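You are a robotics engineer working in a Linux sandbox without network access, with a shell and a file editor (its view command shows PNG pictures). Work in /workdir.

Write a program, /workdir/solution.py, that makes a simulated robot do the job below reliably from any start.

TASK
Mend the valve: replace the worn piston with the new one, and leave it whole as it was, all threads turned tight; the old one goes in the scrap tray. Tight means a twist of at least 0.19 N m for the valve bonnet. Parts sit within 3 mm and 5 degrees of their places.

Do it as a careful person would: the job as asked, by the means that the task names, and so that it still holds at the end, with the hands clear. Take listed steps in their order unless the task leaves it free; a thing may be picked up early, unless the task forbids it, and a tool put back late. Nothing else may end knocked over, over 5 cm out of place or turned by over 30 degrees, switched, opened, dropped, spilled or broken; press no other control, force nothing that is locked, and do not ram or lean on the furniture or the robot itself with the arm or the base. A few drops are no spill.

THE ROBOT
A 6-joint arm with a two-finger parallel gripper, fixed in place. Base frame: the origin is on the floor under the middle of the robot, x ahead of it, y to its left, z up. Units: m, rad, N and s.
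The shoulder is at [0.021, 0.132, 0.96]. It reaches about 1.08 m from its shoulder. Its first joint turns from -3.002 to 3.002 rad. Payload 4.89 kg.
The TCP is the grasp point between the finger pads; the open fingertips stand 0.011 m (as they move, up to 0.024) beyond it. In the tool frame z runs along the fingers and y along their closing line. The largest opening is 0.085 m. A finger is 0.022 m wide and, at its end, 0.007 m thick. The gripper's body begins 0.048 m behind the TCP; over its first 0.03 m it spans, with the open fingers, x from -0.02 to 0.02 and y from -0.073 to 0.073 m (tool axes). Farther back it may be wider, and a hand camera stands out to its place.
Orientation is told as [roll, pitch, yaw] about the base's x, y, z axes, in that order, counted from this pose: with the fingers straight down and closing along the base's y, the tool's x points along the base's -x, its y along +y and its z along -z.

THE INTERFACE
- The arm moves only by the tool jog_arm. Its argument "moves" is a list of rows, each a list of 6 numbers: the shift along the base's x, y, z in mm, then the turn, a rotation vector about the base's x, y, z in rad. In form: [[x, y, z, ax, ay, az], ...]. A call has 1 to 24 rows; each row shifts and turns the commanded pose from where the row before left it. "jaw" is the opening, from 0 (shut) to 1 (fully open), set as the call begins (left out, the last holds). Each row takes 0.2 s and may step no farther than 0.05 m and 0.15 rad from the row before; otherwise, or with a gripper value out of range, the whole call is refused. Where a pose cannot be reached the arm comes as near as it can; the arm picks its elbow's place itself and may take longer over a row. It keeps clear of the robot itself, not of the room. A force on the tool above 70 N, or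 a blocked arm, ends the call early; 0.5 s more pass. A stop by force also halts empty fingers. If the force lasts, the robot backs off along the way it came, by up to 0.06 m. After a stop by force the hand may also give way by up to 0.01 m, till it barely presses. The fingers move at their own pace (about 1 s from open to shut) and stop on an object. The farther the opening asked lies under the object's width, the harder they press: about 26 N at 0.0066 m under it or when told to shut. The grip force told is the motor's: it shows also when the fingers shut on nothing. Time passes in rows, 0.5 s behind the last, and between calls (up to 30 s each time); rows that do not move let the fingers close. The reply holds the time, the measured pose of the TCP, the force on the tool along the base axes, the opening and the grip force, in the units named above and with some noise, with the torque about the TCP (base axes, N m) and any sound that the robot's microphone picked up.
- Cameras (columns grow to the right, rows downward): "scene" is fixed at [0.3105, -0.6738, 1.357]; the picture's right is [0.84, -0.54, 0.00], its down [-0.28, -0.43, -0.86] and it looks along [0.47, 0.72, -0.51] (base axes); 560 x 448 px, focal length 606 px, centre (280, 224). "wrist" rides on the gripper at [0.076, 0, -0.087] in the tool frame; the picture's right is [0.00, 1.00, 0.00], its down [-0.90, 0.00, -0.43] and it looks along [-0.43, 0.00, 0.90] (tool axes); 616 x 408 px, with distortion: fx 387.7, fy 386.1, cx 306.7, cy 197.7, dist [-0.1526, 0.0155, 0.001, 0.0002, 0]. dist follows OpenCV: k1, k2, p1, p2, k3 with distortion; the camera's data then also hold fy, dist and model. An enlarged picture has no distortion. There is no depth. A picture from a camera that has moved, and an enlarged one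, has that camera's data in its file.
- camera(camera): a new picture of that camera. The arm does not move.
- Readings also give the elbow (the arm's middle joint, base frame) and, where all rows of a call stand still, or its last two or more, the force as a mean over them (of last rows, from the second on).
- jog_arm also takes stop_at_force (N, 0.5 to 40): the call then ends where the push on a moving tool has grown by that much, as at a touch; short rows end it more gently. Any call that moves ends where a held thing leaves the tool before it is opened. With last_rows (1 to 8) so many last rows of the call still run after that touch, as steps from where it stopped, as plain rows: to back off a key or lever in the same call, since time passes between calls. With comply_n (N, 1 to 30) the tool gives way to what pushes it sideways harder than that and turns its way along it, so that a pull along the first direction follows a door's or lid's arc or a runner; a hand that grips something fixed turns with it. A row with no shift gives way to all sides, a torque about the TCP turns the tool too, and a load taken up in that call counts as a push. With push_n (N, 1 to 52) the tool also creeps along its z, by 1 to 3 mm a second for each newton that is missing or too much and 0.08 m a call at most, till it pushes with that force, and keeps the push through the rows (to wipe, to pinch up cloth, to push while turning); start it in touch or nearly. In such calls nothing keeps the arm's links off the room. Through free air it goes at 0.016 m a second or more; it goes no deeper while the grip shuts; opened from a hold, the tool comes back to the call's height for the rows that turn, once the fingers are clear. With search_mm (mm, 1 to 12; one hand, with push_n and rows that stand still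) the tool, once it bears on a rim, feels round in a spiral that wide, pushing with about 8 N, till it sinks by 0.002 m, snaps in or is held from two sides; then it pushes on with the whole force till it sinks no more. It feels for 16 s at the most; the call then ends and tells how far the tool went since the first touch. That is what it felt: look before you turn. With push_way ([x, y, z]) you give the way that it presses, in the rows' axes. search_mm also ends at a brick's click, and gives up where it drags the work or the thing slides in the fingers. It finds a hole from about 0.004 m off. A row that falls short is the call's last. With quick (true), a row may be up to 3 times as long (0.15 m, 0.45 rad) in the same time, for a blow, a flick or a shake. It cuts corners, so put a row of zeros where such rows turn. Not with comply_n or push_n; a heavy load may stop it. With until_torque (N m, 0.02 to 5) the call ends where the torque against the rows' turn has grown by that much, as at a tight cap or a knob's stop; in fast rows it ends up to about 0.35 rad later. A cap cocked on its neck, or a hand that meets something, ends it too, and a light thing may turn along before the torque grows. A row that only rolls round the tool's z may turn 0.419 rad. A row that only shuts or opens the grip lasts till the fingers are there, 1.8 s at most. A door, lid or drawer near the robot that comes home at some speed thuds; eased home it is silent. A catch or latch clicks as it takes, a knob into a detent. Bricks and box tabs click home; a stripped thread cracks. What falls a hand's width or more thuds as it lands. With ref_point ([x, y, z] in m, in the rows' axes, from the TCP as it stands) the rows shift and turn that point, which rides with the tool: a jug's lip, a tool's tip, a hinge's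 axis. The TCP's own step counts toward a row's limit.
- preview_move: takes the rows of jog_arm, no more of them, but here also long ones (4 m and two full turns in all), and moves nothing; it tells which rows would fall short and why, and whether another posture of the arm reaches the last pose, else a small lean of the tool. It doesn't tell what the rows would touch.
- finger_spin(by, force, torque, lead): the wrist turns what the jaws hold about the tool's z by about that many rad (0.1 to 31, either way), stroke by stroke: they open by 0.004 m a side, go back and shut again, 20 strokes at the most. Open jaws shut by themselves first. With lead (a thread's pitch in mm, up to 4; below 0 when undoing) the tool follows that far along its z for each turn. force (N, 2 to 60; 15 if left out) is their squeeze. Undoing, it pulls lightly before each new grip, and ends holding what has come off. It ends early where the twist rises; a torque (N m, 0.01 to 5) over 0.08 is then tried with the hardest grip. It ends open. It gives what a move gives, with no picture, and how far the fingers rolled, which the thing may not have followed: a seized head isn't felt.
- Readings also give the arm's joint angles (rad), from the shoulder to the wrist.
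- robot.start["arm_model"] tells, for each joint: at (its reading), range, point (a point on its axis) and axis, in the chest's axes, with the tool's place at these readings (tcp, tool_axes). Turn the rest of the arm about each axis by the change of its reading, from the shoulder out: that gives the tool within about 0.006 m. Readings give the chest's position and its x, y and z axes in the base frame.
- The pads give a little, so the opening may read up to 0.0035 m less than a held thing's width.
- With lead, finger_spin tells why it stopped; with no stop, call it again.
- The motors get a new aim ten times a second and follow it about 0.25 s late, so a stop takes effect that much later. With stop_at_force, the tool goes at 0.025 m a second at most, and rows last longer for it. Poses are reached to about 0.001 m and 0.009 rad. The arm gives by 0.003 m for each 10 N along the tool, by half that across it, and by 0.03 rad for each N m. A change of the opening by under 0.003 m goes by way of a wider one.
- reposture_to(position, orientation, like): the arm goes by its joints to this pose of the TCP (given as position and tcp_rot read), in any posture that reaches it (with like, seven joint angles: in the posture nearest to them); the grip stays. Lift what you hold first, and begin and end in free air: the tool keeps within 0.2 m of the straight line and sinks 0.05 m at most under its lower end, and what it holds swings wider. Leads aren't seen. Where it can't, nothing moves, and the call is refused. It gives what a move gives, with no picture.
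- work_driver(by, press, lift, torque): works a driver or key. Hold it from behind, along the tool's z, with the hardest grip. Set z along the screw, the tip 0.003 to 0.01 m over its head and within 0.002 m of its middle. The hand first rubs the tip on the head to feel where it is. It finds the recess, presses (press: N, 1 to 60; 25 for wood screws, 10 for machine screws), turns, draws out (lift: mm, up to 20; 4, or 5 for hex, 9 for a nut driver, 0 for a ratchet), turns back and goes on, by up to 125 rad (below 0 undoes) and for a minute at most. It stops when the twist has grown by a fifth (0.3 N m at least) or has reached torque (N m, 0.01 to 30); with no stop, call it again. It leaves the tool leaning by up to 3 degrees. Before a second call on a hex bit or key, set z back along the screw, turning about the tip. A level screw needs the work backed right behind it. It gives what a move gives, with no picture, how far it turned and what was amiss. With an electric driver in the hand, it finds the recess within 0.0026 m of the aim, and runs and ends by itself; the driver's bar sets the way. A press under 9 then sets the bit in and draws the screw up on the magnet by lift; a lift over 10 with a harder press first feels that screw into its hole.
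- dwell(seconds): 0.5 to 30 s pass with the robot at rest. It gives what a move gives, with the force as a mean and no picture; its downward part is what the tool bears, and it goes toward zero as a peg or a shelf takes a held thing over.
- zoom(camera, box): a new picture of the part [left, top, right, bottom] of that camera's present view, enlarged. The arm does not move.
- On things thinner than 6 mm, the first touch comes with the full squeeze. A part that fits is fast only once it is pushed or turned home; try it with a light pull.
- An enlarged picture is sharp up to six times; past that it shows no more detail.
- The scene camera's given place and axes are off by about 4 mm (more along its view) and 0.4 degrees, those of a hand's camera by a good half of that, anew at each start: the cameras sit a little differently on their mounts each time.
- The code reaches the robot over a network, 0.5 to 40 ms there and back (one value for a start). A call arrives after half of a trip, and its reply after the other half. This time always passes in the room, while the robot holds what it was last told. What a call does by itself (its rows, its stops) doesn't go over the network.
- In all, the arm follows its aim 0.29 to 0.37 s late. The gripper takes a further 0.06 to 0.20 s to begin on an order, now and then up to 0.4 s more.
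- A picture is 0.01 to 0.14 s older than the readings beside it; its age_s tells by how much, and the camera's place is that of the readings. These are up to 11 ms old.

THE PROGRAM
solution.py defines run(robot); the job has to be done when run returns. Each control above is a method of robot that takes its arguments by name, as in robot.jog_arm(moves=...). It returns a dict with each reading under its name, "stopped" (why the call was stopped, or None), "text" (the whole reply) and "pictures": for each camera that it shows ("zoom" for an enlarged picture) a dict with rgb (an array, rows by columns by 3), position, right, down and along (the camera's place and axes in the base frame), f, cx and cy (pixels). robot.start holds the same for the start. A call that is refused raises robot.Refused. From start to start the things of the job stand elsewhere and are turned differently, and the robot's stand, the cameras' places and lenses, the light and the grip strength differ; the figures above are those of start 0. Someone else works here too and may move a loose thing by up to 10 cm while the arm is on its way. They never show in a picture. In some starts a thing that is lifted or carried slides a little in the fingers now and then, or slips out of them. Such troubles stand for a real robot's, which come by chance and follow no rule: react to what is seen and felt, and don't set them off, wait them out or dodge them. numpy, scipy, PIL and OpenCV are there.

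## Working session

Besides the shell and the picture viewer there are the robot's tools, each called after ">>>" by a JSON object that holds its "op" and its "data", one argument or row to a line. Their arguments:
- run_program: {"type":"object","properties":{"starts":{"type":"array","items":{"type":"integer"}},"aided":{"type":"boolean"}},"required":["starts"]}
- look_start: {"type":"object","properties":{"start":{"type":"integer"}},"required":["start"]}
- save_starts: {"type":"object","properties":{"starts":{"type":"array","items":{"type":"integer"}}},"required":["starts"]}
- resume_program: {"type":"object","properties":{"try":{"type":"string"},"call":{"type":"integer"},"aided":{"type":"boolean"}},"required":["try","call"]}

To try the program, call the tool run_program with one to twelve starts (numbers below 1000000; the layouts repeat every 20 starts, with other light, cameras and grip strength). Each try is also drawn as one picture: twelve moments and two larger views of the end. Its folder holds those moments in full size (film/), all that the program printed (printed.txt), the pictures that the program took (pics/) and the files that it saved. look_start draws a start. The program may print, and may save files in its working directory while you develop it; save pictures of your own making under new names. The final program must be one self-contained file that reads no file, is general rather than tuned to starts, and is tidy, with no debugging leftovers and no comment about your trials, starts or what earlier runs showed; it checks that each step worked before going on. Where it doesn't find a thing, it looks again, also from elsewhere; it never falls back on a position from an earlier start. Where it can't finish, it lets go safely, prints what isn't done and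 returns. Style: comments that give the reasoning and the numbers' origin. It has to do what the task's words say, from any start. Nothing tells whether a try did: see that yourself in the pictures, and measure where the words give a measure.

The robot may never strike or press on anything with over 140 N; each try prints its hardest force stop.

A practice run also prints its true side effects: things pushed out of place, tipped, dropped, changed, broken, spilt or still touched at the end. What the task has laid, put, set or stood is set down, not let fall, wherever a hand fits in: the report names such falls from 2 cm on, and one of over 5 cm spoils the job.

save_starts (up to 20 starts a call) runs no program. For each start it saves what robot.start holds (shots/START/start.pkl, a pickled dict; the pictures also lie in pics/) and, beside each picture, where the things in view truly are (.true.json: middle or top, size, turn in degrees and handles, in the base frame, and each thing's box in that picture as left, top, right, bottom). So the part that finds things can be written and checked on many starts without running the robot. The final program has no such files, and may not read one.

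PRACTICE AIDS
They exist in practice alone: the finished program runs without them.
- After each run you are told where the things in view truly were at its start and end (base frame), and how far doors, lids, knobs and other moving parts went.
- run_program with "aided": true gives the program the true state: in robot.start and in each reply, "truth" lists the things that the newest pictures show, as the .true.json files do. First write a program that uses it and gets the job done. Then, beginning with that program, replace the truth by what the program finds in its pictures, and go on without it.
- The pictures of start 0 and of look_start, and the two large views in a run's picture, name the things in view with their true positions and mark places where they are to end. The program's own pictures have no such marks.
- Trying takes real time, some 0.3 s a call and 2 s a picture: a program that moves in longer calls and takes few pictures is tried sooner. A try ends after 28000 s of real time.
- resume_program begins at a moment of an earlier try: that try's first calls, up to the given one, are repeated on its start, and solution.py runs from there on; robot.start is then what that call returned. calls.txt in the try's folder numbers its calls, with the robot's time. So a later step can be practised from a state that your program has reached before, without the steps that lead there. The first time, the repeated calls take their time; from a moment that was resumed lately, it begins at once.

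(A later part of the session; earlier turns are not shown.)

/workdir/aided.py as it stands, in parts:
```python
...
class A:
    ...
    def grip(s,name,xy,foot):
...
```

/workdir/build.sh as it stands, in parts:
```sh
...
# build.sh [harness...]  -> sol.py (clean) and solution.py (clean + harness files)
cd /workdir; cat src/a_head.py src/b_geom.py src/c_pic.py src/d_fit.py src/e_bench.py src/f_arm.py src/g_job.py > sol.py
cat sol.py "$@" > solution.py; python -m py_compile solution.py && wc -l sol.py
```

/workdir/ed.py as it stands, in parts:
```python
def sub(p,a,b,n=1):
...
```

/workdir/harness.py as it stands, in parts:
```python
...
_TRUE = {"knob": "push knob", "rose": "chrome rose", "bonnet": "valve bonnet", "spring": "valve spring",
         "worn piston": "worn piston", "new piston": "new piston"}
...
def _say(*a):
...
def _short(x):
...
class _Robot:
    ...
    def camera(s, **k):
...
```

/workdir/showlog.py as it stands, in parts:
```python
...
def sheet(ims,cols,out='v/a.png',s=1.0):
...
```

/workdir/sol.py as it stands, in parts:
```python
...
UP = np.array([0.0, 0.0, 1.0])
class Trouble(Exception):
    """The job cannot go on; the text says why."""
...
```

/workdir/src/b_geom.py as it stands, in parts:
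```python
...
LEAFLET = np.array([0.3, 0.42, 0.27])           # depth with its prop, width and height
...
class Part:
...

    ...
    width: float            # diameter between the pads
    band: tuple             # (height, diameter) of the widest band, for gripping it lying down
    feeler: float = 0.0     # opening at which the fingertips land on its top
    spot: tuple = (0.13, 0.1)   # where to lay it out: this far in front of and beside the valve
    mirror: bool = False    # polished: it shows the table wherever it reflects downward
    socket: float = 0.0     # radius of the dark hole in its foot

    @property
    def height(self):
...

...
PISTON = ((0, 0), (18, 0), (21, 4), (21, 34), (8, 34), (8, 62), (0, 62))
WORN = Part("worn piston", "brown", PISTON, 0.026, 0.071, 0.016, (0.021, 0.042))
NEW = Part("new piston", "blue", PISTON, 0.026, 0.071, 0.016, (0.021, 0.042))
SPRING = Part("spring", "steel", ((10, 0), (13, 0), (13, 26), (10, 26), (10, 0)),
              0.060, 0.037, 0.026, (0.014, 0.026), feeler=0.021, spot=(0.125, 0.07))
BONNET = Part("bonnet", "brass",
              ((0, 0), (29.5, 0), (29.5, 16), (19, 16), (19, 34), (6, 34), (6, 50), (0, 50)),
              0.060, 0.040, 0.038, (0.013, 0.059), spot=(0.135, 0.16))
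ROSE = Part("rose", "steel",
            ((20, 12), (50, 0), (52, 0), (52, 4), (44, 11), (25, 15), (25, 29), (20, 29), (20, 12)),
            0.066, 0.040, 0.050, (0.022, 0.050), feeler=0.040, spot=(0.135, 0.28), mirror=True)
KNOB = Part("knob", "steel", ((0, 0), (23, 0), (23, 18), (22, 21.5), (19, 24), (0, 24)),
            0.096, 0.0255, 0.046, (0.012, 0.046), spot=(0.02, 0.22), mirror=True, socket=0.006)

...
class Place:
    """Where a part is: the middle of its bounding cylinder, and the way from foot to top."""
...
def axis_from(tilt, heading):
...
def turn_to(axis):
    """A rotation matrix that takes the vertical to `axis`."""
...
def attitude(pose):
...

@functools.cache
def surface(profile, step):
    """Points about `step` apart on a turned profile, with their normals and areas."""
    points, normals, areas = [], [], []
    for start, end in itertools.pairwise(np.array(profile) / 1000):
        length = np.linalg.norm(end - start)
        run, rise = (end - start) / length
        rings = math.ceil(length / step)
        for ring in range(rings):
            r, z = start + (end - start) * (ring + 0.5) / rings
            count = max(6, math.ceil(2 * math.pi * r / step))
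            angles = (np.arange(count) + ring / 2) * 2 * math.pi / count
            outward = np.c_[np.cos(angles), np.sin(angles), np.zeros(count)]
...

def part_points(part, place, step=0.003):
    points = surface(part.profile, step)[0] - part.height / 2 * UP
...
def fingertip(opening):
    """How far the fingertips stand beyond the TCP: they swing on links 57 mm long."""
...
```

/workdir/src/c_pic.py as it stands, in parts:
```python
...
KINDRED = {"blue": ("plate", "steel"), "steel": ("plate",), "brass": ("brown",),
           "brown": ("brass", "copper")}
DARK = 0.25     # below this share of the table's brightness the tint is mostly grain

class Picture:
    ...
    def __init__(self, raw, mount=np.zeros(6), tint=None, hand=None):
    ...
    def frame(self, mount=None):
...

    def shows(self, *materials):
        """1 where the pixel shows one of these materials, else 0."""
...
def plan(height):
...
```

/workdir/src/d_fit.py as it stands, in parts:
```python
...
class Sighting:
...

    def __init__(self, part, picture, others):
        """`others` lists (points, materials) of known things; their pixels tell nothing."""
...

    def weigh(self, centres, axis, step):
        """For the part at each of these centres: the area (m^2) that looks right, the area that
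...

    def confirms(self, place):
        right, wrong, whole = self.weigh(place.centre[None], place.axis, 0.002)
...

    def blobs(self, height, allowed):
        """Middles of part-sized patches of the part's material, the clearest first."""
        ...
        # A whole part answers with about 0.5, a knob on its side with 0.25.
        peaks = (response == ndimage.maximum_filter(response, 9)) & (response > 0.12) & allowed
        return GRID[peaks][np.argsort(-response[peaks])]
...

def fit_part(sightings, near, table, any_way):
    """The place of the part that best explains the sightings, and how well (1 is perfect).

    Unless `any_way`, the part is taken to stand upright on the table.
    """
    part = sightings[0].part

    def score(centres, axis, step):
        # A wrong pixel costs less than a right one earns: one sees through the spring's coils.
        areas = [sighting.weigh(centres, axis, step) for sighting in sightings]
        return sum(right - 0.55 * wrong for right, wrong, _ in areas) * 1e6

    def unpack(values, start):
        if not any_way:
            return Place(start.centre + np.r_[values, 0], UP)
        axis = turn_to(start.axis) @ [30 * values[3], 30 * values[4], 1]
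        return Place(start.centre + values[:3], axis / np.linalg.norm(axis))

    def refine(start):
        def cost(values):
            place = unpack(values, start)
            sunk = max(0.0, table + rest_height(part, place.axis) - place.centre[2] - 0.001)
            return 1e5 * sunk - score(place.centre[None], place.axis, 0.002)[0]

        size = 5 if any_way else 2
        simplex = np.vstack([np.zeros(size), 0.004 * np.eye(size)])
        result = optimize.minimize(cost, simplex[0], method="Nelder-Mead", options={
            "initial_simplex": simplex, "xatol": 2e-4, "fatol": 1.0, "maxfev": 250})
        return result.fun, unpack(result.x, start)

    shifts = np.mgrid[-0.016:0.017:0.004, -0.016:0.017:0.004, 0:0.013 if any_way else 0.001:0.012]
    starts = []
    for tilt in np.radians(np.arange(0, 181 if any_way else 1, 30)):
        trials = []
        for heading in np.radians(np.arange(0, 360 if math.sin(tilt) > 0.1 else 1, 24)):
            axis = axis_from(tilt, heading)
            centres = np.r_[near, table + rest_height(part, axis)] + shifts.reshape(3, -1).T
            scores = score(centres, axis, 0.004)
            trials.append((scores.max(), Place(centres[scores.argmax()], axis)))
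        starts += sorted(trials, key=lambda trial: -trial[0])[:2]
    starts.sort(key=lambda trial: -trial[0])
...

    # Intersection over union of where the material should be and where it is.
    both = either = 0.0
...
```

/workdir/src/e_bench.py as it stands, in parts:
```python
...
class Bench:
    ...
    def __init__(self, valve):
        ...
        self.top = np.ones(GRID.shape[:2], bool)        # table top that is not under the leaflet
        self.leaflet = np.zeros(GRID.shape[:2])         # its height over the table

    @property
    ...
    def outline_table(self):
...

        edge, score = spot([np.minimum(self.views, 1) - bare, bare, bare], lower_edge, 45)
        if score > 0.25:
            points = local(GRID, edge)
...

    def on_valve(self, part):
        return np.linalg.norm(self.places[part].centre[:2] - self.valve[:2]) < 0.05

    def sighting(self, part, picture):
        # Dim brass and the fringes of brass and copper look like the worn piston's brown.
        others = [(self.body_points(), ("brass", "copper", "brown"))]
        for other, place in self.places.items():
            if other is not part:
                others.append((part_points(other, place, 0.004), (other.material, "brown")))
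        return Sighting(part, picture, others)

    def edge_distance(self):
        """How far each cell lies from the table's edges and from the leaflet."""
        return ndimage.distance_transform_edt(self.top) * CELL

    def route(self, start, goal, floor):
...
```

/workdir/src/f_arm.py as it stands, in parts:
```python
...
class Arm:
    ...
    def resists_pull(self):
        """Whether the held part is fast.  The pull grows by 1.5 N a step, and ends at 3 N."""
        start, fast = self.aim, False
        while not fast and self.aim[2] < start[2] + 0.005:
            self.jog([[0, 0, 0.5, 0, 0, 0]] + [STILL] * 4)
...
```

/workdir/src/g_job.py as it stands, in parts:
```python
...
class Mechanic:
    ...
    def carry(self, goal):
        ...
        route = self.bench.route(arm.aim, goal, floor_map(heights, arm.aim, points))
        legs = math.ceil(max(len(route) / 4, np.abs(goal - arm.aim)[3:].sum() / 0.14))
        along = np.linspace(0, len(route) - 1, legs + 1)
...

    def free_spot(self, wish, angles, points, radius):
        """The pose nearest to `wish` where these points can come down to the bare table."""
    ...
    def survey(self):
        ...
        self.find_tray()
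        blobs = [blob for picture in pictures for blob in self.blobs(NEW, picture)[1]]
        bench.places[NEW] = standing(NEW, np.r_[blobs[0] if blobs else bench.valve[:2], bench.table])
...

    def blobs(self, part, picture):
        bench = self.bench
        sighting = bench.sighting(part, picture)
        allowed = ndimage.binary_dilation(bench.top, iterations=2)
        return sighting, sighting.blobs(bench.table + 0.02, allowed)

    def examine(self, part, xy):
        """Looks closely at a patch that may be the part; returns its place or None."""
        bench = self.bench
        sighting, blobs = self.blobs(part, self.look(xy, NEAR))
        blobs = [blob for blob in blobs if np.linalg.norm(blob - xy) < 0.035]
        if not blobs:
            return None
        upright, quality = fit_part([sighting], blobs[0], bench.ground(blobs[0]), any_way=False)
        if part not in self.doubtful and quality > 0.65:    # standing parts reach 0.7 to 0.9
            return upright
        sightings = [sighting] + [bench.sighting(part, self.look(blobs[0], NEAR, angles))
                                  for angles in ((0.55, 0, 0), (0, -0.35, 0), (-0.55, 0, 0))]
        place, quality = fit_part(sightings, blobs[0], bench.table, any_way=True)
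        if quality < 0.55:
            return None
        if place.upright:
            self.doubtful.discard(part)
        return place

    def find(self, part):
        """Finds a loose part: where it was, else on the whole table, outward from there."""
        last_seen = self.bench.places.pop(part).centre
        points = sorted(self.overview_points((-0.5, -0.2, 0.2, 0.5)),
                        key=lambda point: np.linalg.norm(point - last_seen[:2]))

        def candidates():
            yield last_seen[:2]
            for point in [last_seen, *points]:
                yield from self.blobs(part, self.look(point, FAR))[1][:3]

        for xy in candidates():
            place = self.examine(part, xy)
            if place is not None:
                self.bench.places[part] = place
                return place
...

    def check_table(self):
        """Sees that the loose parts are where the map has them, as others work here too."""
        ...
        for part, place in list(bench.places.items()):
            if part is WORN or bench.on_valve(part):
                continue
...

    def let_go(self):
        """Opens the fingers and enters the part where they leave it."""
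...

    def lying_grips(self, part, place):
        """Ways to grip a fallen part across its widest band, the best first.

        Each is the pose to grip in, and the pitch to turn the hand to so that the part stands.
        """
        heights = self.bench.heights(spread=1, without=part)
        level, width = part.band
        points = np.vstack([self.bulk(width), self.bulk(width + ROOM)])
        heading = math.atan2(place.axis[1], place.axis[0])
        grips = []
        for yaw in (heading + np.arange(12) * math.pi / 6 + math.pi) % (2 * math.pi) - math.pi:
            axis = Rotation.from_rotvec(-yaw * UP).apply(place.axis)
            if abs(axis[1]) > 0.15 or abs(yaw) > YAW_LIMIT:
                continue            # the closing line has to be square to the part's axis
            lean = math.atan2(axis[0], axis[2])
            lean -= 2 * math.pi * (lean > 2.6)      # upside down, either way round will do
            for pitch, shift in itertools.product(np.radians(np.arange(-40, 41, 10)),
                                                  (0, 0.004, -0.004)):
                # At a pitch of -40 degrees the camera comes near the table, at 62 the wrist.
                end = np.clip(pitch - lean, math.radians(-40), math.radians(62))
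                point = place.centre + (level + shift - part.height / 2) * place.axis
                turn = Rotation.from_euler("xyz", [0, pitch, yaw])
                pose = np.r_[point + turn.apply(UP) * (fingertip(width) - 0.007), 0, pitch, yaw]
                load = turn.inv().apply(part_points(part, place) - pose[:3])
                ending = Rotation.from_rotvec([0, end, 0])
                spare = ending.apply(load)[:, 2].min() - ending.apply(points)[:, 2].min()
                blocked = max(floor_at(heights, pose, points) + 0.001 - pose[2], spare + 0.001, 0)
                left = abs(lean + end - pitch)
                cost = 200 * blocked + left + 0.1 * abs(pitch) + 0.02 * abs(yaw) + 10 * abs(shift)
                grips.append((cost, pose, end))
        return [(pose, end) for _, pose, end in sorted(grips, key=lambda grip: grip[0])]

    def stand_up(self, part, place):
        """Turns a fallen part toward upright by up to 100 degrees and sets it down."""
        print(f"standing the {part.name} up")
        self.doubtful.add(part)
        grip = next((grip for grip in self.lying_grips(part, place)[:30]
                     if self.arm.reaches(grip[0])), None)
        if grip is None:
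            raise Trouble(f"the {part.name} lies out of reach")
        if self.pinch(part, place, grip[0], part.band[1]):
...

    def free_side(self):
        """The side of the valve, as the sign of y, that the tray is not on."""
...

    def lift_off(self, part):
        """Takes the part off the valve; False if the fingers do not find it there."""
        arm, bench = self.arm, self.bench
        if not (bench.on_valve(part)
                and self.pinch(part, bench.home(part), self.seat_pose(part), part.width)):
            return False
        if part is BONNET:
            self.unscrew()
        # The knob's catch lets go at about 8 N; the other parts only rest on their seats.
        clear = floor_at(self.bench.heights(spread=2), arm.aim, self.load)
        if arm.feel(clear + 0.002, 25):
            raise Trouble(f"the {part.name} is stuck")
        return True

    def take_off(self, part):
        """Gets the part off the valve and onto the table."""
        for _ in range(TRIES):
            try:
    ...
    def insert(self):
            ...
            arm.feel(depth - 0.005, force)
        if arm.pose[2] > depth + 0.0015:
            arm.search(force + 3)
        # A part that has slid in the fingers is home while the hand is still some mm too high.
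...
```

View /workdir/v/a.png

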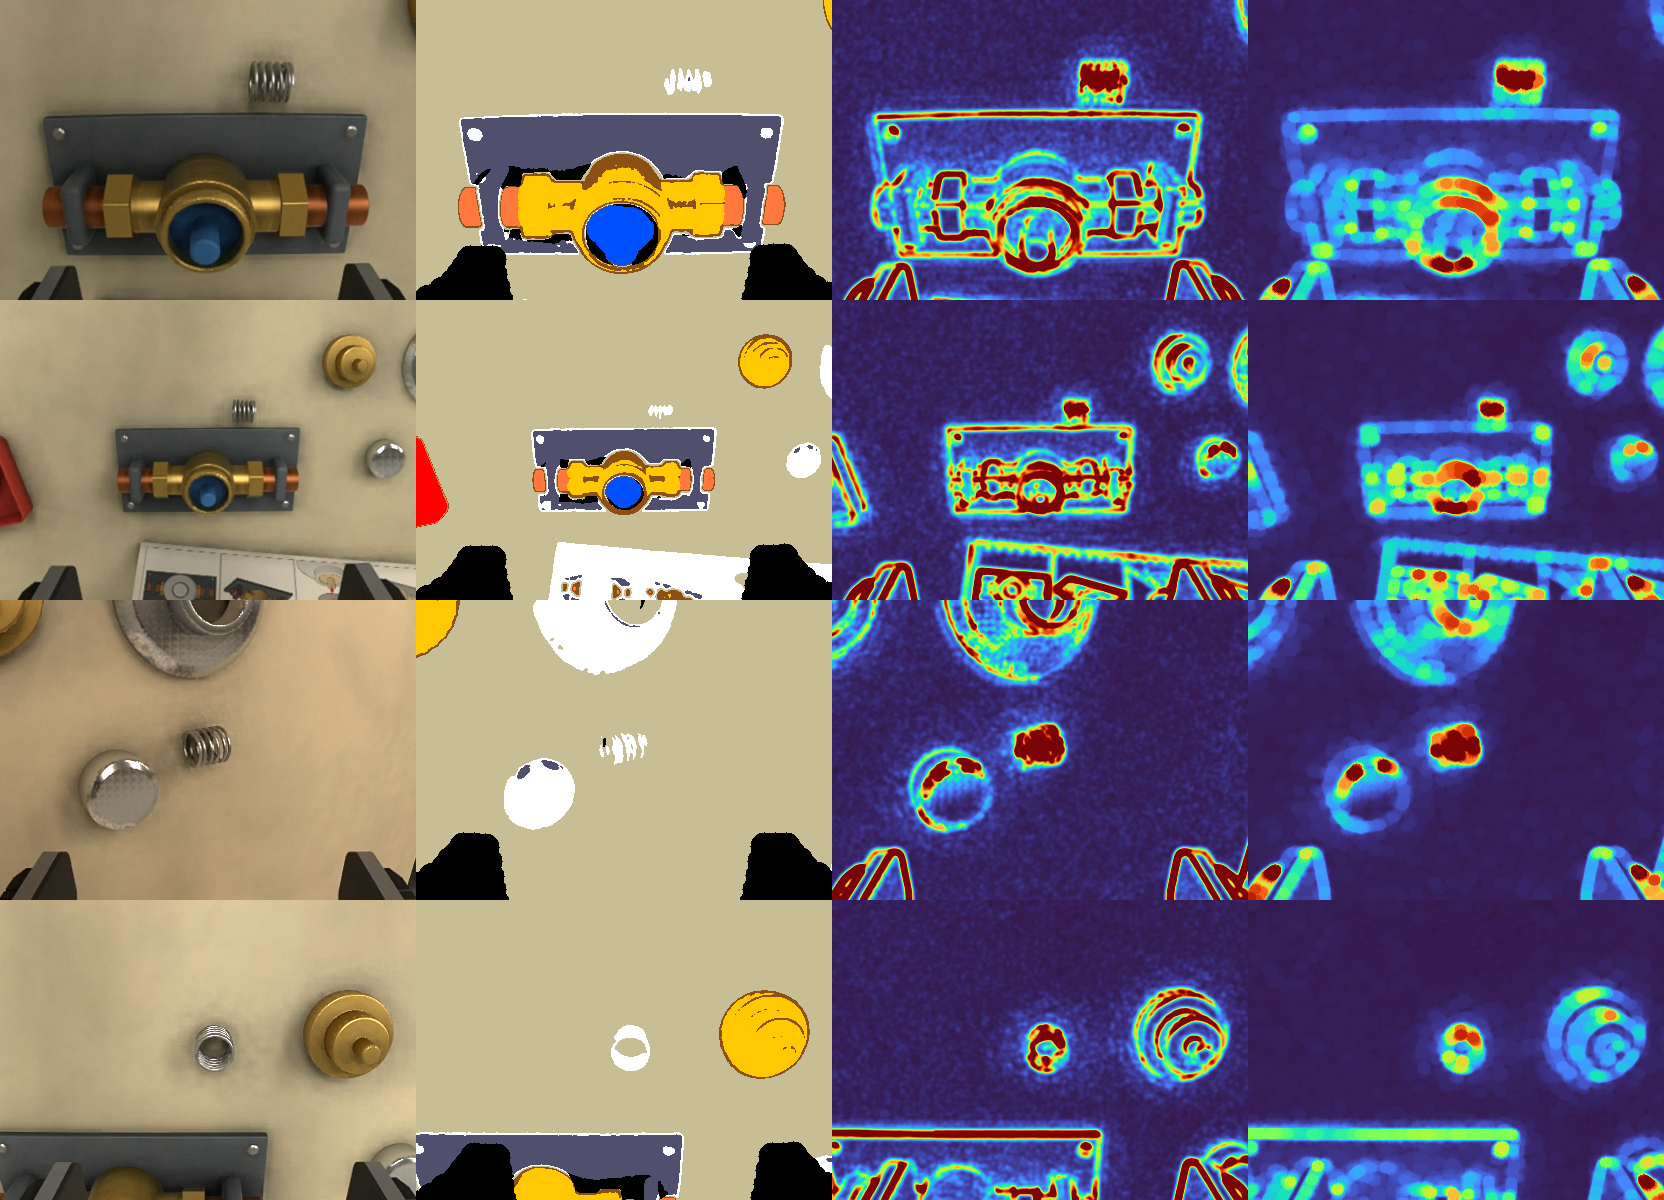

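```bash
cd /workdir; python - <<'EOF'
from ed import *
# ---- shapes
sub('b_geom.py','''    band: tuple             # (height, diameter) of the widest band, for gripping it lying down
''','')
sub('b_geom.py','''    socket: float = 0.0     # radius of the dark hole in its foot
''','''    socket: float = 0.0     # radius of the dark hole in its foot
    coil: bool = False      # wound from wire: half see-through, and alike at both ends
''')
sub('b_geom.py',', 0.016, (0.021, 0.042))',', 0.016)',0)
sub('b_geom.py','0.026, (0.014, 0.026), feeler=0.021, spot=(0.125, 0.07))','0.026, feeler=0.021, spot=(0.125, 0.07), coil=True)')
sub('b_geom.py','0.038, (0.013, 0.059), spot','0.038, spot')
sub('b_geom.py','0.050, (0.022, 0.050), feeler','0.050, feeler')
sub('b_geom.py','0.046, (0.012, 0.046), spot','0.046, spot')
sub('b_geom.py','def part_points(','''@functools.cache
def rims(part, step):
    """Points on the circles that show as lines: the profile's corners, or a coil's turns."""
    circles = [(1000 * part.radius, z) for z in range(1, 26, 4)] if part.coil else part.profile
    points = []
    for r, z in set(circles):
        angles = np.arange(0, 2 * math.pi, 1000 * step / max(r, 1e-9))[:None if r else 0]
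        points.append(np.c_[r * np.cos(angles), r * np.sin(angles), np.full(len(angles), z)])
    return np.vstack(points) / 1000


def part_points(''')
# ---- pictures
sub('c_pic.py','''    def shows(self, *materials):''','''    def under(self, height):
        """For each pixel, the point at that height which it looks at."""
        raw, (origin, axes) = self.raw, self.frame()
        lens = np.array([[raw["f"], 0, raw["cx"]], [0, raw.get("fy", raw["f"]), raw["cy"]], [0, 0, 1]])
        pixels = np.dstack(np.indices(self.grey.shape)[::-1]).astype(np.float32)
        flat = cv2.undistortPoints(pixels.reshape(-1, 1, 2), lens, np.array(raw["dist"], float))
        rays = flat.reshape(pixels.shape) @ axes[:2] + axes[2]
        return origin + rays * ((height - origin[2]) / np.minimum(rays[..., 2:], -0.01))

    @functools.cached_property
    def slope(self):
        """The gradient of the brightness, as a share of the brightness."""
        shade = cv2.GaussianBlur(np.log(self.grey + 4), (0, 0), 0.7)
        return np.dstack(np.gradient(shade)[::-1])

    def striped(self):
        """Where the brightness goes up and down within a few pixels; across an edge it goes one way."""
        either_way = cv2.GaussianBlur(np.linalg.norm(self.slope, axis=2), (0, 0), 2)
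        return either_way - np.linalg.norm(cv2.GaussianBlur(self.slope, (0, 0), 2), axis=2) > STRIPES

    def lines(self):
        """The direction along edges, as cosine and sine of twice its angle; 0 where there is none."""
        across, down = self.slope[..., 0], self.slope[..., 1]
        moments = cv2.GaussianBlur(np.dstack([down ** 2 - across ** 2, -2 * across * down,
                                              down ** 2 + across ** 2]), (0, 0), 1.5)
        return moments[..., :2] / (moments[..., 2:] + STRIPES ** 2) * self.seen[..., None]

    def shows(self, *materials):''')
sub('c_pic.py',"DARK = 0.25 ","STRIPES = 0.02  # change of brightness per pixel that stands out from the grain, which has 0.005\nDARK = 0.25 ")
# ---- fitting
cut('d_fit.py','    def __init__(self, part, picture, others):','    def weigh(','''    def __init__(self, part, picture, others, open_view):
        """`others` lists (points, materials) of known things.  Their pixels tell nothing, and
        neither do those outside `open_view`."""
        self.part, self.picture = part, picture
        self.eye = picture.frame()[0]
        hit = picture.shows(part.material)
        if part.coil:
            hit = np.maximum(hit, picture.striped() * picture.shows("table", "plate"))
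        telling = np.maximum((picture.labels >= 0) - picture.shows(*KINDRED[part.material]), hit)
        for points, materials in others:
            clash = np.maximum(picture.shows(*materials), hit * (part.material in materials))
            telling *= 1 - picture.cover(points, 0.004) * clash
        telling *= open_view
        self.hit = cv2.GaussianBlur(hit * telling, (0, 0), 1.5)
        self.miss = cv2.GaussianBlur(telling, (0, 0), 1.5) - self.hit
        self.shade = (picture.brightness < 0.45) * picture.seen
        self.lines = picture.lines()

''')
sub('d_fit.py','''    def confirms(self, place):''','''    def rim_length(self, centres, axis, step):
        """For the part at each of these centres: the length of its rims that lies along edges."""
        part, turn, middle = self.part, turn_to(axis), centres.mean(axis=0)
        points = rims(part, step)
        offsets = (points - part.height / 2 * UP) @ turn.T
        ray = (self.eye - middle) / np.linalg.norm(self.eye - middle)
        shown = ~hidden(part, points, np.tile(ray @ turn, (len(points), 1)))
        offsets, onward = offsets[shown], np.cross(UP, points[shown]) @ turn.T
        way = (self.picture.project(middle + offsets + 0.01 * onward)
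               - self.picture.project(middle + offsets))
        twice = 2 * np.arctan2(way[:, 1], way[:, 0])
        lines = read(self.lines, self.picture.project(centres[:, None] + offsets))
        return step * (lines[..., 0] @ np.cos(twice) + lines[..., 1] @ np.sin(twice))

    def vote(self, points):
        """Whether the picture speaks for (up to 1) or against the part's middle at these points."""
        size = 0.4 * self.part.radius * self.picture.raw["f"] / np.linalg.norm(self.eye - points[0, 0])
        return self.picture.sample(cv2.GaussianBlur(self.hit - self.miss, (0, 0), size), points)

    def confirms(self, place):''')
cut('d_fit.py','def fit_part(','    # Intersection over union','''def fit_part(sightings, near, table, any_way):
    """The place of the part that best explains the sightings, and how well (1 is perfect).

    Unless `any_way`, the part is taken to stand upright at the height `table`.
    """
    part = sightings[0].part

    def score(centres, axis, step):
        # In mm^2.  A wrong pixel costs less than a right one earns, as reflections give wrong
        # ones too.  A rim counts as a band 3 mm wide.
        total = 0.0
        for sighting in sightings:
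            right, wrong, _ = sighting.weigh(centres, axis, step)
            total += right - 0.55 * wrong + 0.003 * sighting.rim_length(centres, axis, step)
        return total * 1e6

    def unpack(values, start):
        if not any_way:
            return Place(start.centre + np.r_[values, 0], UP)
        axis = turn_to(start.axis) @ [30 * values[3], 30 * values[4], 1]
        return Place(start.centre + values[:3], axis / np.linalg.norm(axis))

    def refine(start):
        def cost(values):
            place = unpack(values, start)
            sunk = max(0.0, table + rest_height(part, place.axis) - place.centre[2] - 0.001)
            return 1e5 * sunk - score(place.centre[None], place.axis, 0.002)[0]

        size = 5 if any_way else 2
        simplex = np.vstack([np.zeros(size), 0.004 * np.eye(size)])
        result = optimize.minimize(cost, simplex[0], method="Nelder-Mead", options={
            "initial_simplex": simplex, "xatol": 2e-4, "fatol": 1.0, "maxfev": 250})
        return result.fun, unpack(result.x, start)

    middle = np.r_[near, table]
    if any_way:     # it may rest on the valve, so the views first vote on where in space it is
        space = np.moveaxis(np.mgrid[-0.04:0.041:0.004, -0.04:0.041:0.004, 0.01:0.13:0.004], 0, -1)
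        space = (middle + space).reshape(-1, space.shape[2], 3)
        middle = space.reshape(-1, 3)[np.argmax(sum(each.vote(space) for each in sightings))]
    shifts = np.mgrid[-4:5, -4:5, -2 * any_way:2 * any_way + 1:2].reshape(3, -1).T * 0.004
    starts = []
    for tilt in np.radians(np.arange(0, (91 if part.coil else 181) if any_way else 1, 30)):
        trials = []
        for heading in np.radians(np.arange(0, 360 if math.sin(tilt) > 0.1 else 1, 24)):
            axis = axis_from(tilt, heading)
            centres = middle + shifts
            centres[:, 2] = np.maximum(centres[:, 2], table + rest_height(part, axis))
            scores = score(centres, axis, 0.004)
            trials.append((scores.max(), Place(centres[scores.argmax()], axis)))
        starts += sorted(trials, key=lambda trial: -trial[0])[:2]
    starts.sort(key=lambda trial: -trial[0])
    place = min((refine(start) for _, start in starts[:5]), key=lambda result: result[0])[1]

''')
# ---- bench
sub('e_bench.py','''        self.leaflet = np.zeros(GRID.shape[:2])         # its height over the table
''','''        self.leaflet = np.zeros(GRID.shape[:2])         # its height over the table
''')
sub('e_bench.py','''        edge, score = spot([np.minimum(self.views, 1) - bare, bare, bare], lower_edge, 45)
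''','''        covered = (np.minimum(self.views, 1) - bare) * (GRID[..., 0] > self.valve[0] + 0.03)
        edge, score = spot([covered, bare, bare], lower_edge, 45)
''')
cut('e_bench.py','        # Dim brass and the fringes','    def edge_distance','''        # Dim brass and the fringes of brass and copper look like the worn piston's brown.
        others = [(self.body_points(), ("brass", "copper", "brown", "plate"))]
        for other, place in self.places.items():
            if other is not part:
                others.append((part_points(other, place, 0.004), (other.material, "brown")))
        # Floor, wall and leaflet are grey like steel, and the leaflet has the parts drawn on it.
        open_view = (self.edge_distance() > 0.012)[cells(picture.under(self.table))]
        face = plan(self.table + self.leaflet)[(self.leaflet > 0) & (self.leaflet < LEAFLET[2])]
        return Sighting(part, picture, others, open_view * (1 - picture.cover(face, 0.015)))

''')
# ---- arm
sub('f_arm.py','''        start, fast = self.aim, False
''','''        start, fast = at_height(self.aim, self.pose[2]), False
        self.move(start)
''')
g='g_job.py'
cut(g,'        legs = math.ceil(max(len(route) / 4','    def free_spot','''        count = max(len(route), math.ceil(np.abs(goal - arm.aim)[3:].sum() / 0.04))
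        poses = np.linspace(arm.aim, goal, count)
        for k in (0, 1):
            poses[:, k] = np.interp(np.linspace(0, 1, count), np.linspace(0, 1, len(route)),
                                    route[:, k])
        floors = np.array([floor_at(heights, pose, points) for pose in poses])
        # The arm follows 0.3 s late and cuts corners, so each rise is a ramp that ends 15 mm early.
        apart = np.linalg.norm(poses[:, None, :2] - poses[:, :2], axis=2)
        poses[:, 2] = (floors - 2 * np.maximum(apart - 0.015, 0)).max(axis=1) + CLEARANCE
        arm.move(poses[0], pace=0.02)
        arm.move(*poses[3::3], poses[-1], pace=0.022)

''')
cut(g,'    def blobs(self, part, picture):','    def check_table','''    def blobs(self, part, picture):
        return self.bench.sighting(part, picture).blobs(self.bench.table + 0.02)

    def examine(self, part, xy):
        """Looks closely at a spot where the part may be; returns its place or None."""
        bench = self.bench
        sighting = bench.sighting(part, self.look(xy, NEAR))
        blobs = [blob for blob in sighting.blobs(bench.table + 0.02)
                 if np.linalg.norm(blob - xy) < 0.035]
        if blobs:
            xy = blobs[0]
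            place, quality = fit_part([sighting], xy, bench.ground(xy), any_way=False)
            if part not in self.doubtful and quality > 0.65:    # standing parts reach 0.7 to 0.9
                return place
        elif not bench.at_valve(xy):    # on the valve it may show only from the side
            return None
        sightings = [sighting] + [bench.sighting(part, self.look(xy, NEAR, angles))
                                  for angles in ((0.55, 0, 0), (0, -0.35, 0), (-0.55, 0, 0))]
        place, quality = fit_part(sightings, xy, bench.table, any_way=True)
        if quality < 0.5:
            return None
        if part.coil and place.axis[2] < 0:
            place.axis = -place.axis
        if place.upright:
            self.doubtful.discard(part)
        return place

    def find(self, part):
        """Finds a loose part: where it was, else on the whole table, outward from there."""
        last_seen = self.bench.places.pop(part).centre
        points = sorted(self.overview_points((-0.5, -0.2, 0.2, 0.5)),
                        key=lambda point: np.linalg.norm(point - last_seen[:2]))

        def candidates():
            yield last_seen[:2]
            for point in [last_seen, *points]:
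                yield from self.blobs(part, self.look(point, FAR))[:3]
            yield self.bench.valve[:2]

        for xy in candidates():
            place = self.examine(part, xy)
            if place is not None:
                self.bench.places[part] = place
                return place
        raise Trouble(f"the {part.name} is not to be seen")

''')
sub(g,'self.blobs(NEW, picture)[1]]','self.blobs(NEW, picture)]')
sub('d_fit.py','def blobs(self, height, allowed):','def blobs(self, height):')
sub('d_fit.py',' & (response > 0.12) & allowed',' & (response > 0.12)')
cut('e_bench.py','    def on_valve(','    def sighting(','''    def at_valve(self, xy):
        return np.linalg.norm(xy[:2] - self.valve[:2]) < 0.05

''')
sub(g,'if part is WORN or bench.on_valve(part):','if part is WORN or part in self.doubtful or bench.at_valve(place.centre):')
cut(g,'    def lying_grips(','    def free_side','''    def lying_grips(self, part, place):
        """Ways to grip a fallen part, the best first.

        Each is the pose to grip in, the width there, and the pitch at which the part then stands.
        """
        heights = self.bench.heights(spread=1, without=part)
        body = part_points(part, place, 0.002)
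        heading = math.atan2(place.axis[1], place.axis[0])
        yaws = (heading + np.arange(12) * math.pi / 6 + math.pi) % (2 * math.pi) - math.pi
        grips = []
        for yaw in yaws[np.abs(yaws) < YAW_LIMIT]:
            axis = Rotation.from_rotvec(-yaw * UP).apply(place.axis)
            if abs(axis[1]) > 0.15:
                continue            # the closing line has to be square to the part's axis
            lean = math.atan2(axis[0], axis[2])
            lean -= 2 * math.pi * (lean > 2.6)      # upside down, either way round will do
            for pitch, level in itertools.product(np.radians(np.arange(-40, 41, 10)),
                                                  np.arange(0.004, part.height, 0.004)):
                # The fingertips reach 7 mm past the point at that level on the part's axis.
                turn = Rotation.from_euler("xyz", [0, pitch, yaw])
                point = place.centre + (level - part.height / 2) * place.axis
                load = turn.inv().apply(body - point)
                between = load[(np.abs(load[:, 0]) < 0.012) & (load[:, 2] > -0.007)]
                width = 2 * np.abs(between[:, 1]).max(initial=0.0)
                pressed = between[np.abs(between[:, 1]) > width / 2 - 0.0005]
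                if not 0.012 < width < OPEN - 0.015 or np.abs(pressed[:, [0, 2]].mean(0)).max() > 0.009:
                    continue        # too thin, too wide, or held by the pads' edges only
                rise = (fingertip(width) - 0.007) * UP
                pose = np.r_[point + turn.apply(rise), 0, pitch, yaw]
                points = np.vstack([self.bulk(width), self.bulk(width + ROOM)])
                # At a pitch of -40 degrees the camera comes near the table, at 62 the wrist.
                end = np.clip(pitch - lean, math.radians(-40), math.radians(62))
                ending = Rotation.from_rotvec([0, end, 0])
                spare = ending.apply(load - rise)[:, 2].min() - ending.apply(points)[:, 2].min()
                blocked = max(floor_at(heights, pose, points) + 0.001 - pose[2], spare + 0.001, 0)
                left = abs(lean + end - pitch)
                # A long line of contact near the part's middle keeps it from swinging.
                hold = np.ptp(pressed @ turn.inv().apply(place.axis)) - abs(level - part.height / 2)
                cost = 200 * blocked + left + 0.1 * abs(pitch) + 0.02 * abs(yaw) - 20 * hold
                grips.append((cost, pose, width, end))
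        return [grip[1:] for grip in sorted(grips, key=lambda grip: grip[0])]

    def stand_up(self, part, place):
        """Turns a fallen part toward upright by up to 100 degrees and sets it down."""
        print(f"standing the {part.name} up")
        self.doubtful.add(part)
        for pose, width, end in self.lying_grips(part, place)[:30]:
            if self.arm.reaches(pose):
                break
        else:
            raise Trouble(f"the {part.name} cannot be gripped as it lies")
        if self.pinch(part, place, pose, width):
            self.lift()
            # The wrist leans sideways and away from the valve: no link then nears the table.
            angles = (0, end, self.free_side() * math.pi / 2)
            wish = self.bench.valve[:2] + [-0.13, 0.25 * self.free_side()]
            self.carry(self.free_spot(wish, angles, self.bulk(width + ROOM), part.radius))
            self.set_down()

''')
sub(g,'''    def let_go(self):''','''    def lift(self):
        """Raises the held part till it is free.  The knob's catch lets go at about 8 N."""
        arm = self.arm
        clear = floor_at(self.bench.heights(spread=2), arm.aim, self.load)
        if arm.feel(max(clear, arm.aim[2]) + 0.002, 25):
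            raise Trouble(f"the {self.part.name} is stuck")

    def let_go(self):''')
cut(g,'    def lift_off(self, part):','    def take_off(','''    def lift_off(self, part):
        """Takes the part off its seat; False if it is not there."""
        bench, home = self.bench, self.bench.home(part)
        if not bench.at_valve(bench.places[part].centre):
            return False
        place = self.examine(part, home.centre[:2]) if part in self.doubtful else None
        if place is not None and not (place.upright and math.dist(place.centre, home.centre) < 0.01):
            bench.places[part] = place
            return False
        if not self.pinch(part, home, self.seat_pose(part), part.width):
            return False
        if part is BONNET:
            self.unscrew()
        self.lift()
        return True

''')
sub(g,'''        if arm.pose[2] > depth + 0.0015:
            arm.search''','''        if arm.pose[2] > depth + 0.004:
            arm.search''')
EOF
cat >> harness.py <<'EOF'
_carry = Mechanic.carry
def _carry2(self, goal):
    _carry(self, goal)
    if "truth" in self.robot.start:
        r = self.robot.camera(camera="wrist"); t = [t for t in r["truth"] if t["name"] == _TRUE[self.part.name]]
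        if t:
            c = attitude(self.arm.pose).apply((self.load.max(0) + self.load.min(0)) / 2) + self.arm.pose[:3]
            _say("HELD", self.part.name, np.round((t[0]["centre"] - c) * 1000, 1), "tilt", t[0]["tilt"])
Mechanic.carry = _carry2
_lg = Mechanic.lying_grips
def _lg2(self, part, place):
    t = _time.process_time(); r = _lg(self, part, place); _say("grips", len(r), _short(r[0]) if r else None, "cpu %.1f" % (_time.process_time() - t)); return r
Mechanic.lying_grips = _lg2
EOF
cat > inject.py <<'EOF'
# ---- injected drops (practice only)
_RNG = [None]; _INJ = dict(n=0, seen={}, on=False)
_carry3 = Mechanic.carry
def _carry4(self, goal):
    if _RNG[0] is None: _RNG[0] = np.random.default_rng(int(np.asarray(self.robot.start["pictures"]["scene"]["rgb"]).sum()) + SEED)
    k = _INJ["seen"].get(self.part, 0)
    _INJ["on"] = _INJ["n"] < NMAX and k < PER_PART and _RNG[0].random() < P_DROP.get(self.part.name, P_DROP["other"])
    try: _carry3(self, goal)
    finally: _INJ["on"] = False
Mechanic.carry = _carry4
_move = Arm.move
def _move2(self, *poses, **k):
    if not (_INJ["on"] and len(poses) > 3): return _move(self, *poses, **k)
    _INJ["on"] = False; _INJ["n"] += 1; part = _M[0].part; _INJ["seen"][part] = _INJ["seen"].get(part, 0) + 1
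    rows = []
    for a, b in itertools.pairwise([self.aim, *poses]): rows += rows_between(a, b, k["pace"])
    cut = int(_RNG[0].integers(0, len(rows)))
    for i in range(0, cut, 24): self.jog(rows[i:min(i + 24, cut)])
    self.hold = None
    self.jog(rows[cut:cut + 3], jaw=min(1.0, (self.opening + 0.012) / OPEN))
    _say("DROP", part.name, "row", cut, "of", len(rows), "V+", np.round(self.pose[:3] - _M[0].bench.valve[:3], 3))
    raise Slipped
Arm.move = _move2
EOF
echo 'SEED=1; NMAX=6; PER_PART=2; P_DROP={"other":0.55}' > cfg.py
./build.sh harness.py cfg.py inject.py
cat > t7.py <<'EOF'
from t5 import *
from t3 import crop,outline,COL
from t2 import NAME
PARTS={p.name:p for p in NAME.values()}; TRUE={p:n for n,p in NAME.items()}
def bench_of(L,i,part):
    b=Bench(L['bench']['valve']); vars(b).update(L['bench']); b.places={PARTS[n]:Place(*v) for n,v in L['pics'][i]['places'].items() if PARTS[n] is not part}; return b
def show(ss,part,pl,c,h=70,s=2):
    out=[]
    for q in ss:
        a,o=crop(q.picture,c,np.clip(q.picture.raw['rgb']*1.5,0,255).astype(np.uint8),s,h); out.append(outline(q.picture,part,pl,a,o,s))
        e=(q.picture.project(np.array([pl.centre,pl.centre+pl.axis*part.height]))-o)*s; cv2.line(out[-1],tuple(e[0].astype(int)),tuple(e[1].astype(int)),(255,0,0),1)
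    q=ss[0]; out.append(crop(q.picture,c,(np.dstack([q.miss,q.hit,0*q.hit]).clip(0,1)*255).astype(np.uint8),s,h)[0]); return out
def desc(pl): return f"tilt {math.degrees(math.acos(pl.axis[2].clip(-1,1))):.0f} head {math.degrees(math.atan2(pl.axis[1],pl.axis[0])):.0f}"
if __name__=='__main__':
  ims=[]
  for r,i,part in (('014_start9',46,SPRING),):
    L=bm.load(r); b=bench_of(L,i,part); t=L['pics'][i]['truth'][TRUE[part]]; t0=time.time()
    ss=[b.sighting(part,pic(p)) for p in L['pics'][i:i+4]]; t1=time.time(); bl=ss[0].blobs(b.table+0.02); print(bl,t)
    pl,q=fit_part(ss,bl[0],b.table,True); print((pl.centre-t['centre'])*1000,desc(pl),q,t1-t0,time.time()-t1); ims+=show(ss,part,pl,t['centre'])
    for k in (31,32): print(b.sighting(part,pic(L['pics'][k])).blobs(b.table+0.02))
  for r in ('014_start7','014_start1','014_start17'):
    L=bm.load(r)
    for part in (SPRING,KNOB,ROSE,BONNET,NEW):
      c=[k for k,p in enumerate(L['pics']) if TRUE[part] in p['truth'] and p['truth'][TRUE[part]]['centre'][2]<0.78 and p['pose'][2]<0.93 and abs(p['pose'][3:]).max()<0.1 and np.linalg.norm(p['pose'][:2]-p['truth'][TRUE[part]]['centre'][:2])<0.01]
      i=c[0]; b=bench_of(L,i,part); t=L['pics'][i]['truth'][TRUE[part]]; s=b.sighting(part,pic(L['pics'][i])); bl=s.blobs(b.table+0.02)
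      pl,q=fit_part([s],bl[0],b.table,False); print(r,part.name,len(bl),(pl.centre-t['centre'])*1000,round(q,2))
      if part is SPRING and r[-1]=='7' and r[-2]!='1': ims+=show([s],part,pl,t['centre'])
  bm.sheet(ims,5)
EOF
python t7.py
```

```text
1438 sol.py
[[ 0.76 -0.01]
 [ 0.78  0.04]
 [ 0.78 -0.14]
 [ 0.88  0.05]
 [ 0.78 -0.09]
 [ 0.88 -0.01]] {'name': 'valve spring', 'centre': [0.763, -0.009, 0.753], 'size': [0.026, 0.026, 0.026], 'yaw': -2.0, 'tilt': 90, 'foot_top_z': [0.74, 0.766]}
[ 0.55 -0.99  0.17] tilt 88 head -91 0.6591628971850657 1.614668369293213 8.729669332504272
[[ 0.76 -0.01]
 [ 0.79 -0.15]
 [ 0.79  0.04]]
[[ 0.77 -0.01]
 [ 0.79  0.05]
 [ 0.79 -0.15]
 [ 0.88 -0.15]
 [ 0.88  0.05]
 [ 0.89 -0.08]
 [ 0.89 -0.03]]
014_start7 spring 6 [ 0.42 -0.65  0.83] 0.7
014_start7 knob 2 [ 0.97 -0.39  0.83] 0.8
014_start7 rose 1 [-0.33 -0.55  1.33] 0.85
014_start7 bonnet 1 [-0.96  0.24  0.83] 0.94
014_start7 new piston 1 [-0.16  0.3   0.83] 0.9
014_start1 spring 7 [ 0.69 -0.46  0.48] 0.72
014_start1 knob 1 [ 1.   -0.    0.48] 0.8
014_start1 rose 1 [ 0.81 -0.56  0.98] 0.84
014_start1 bonnet 1 [ 0.35 -0.04  0.48] 0.94
014_start1 new piston 1 [0.67 0.49 0.48] 0.9
014_start17 spring 7 [ 1.12 -0.61  0.67] 0.68
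014_start17 knob 1 [ 1.04 -0.58  0.67] 0.8
014_start17 rose 1 [1.39 0.2  1.17] 0.84
014_start17 bonnet 1 [-0.12 -0.59  0.67] 0.94
014_start17 new piston 1 [ 0.63 -0.48  0.67] 0.9
```

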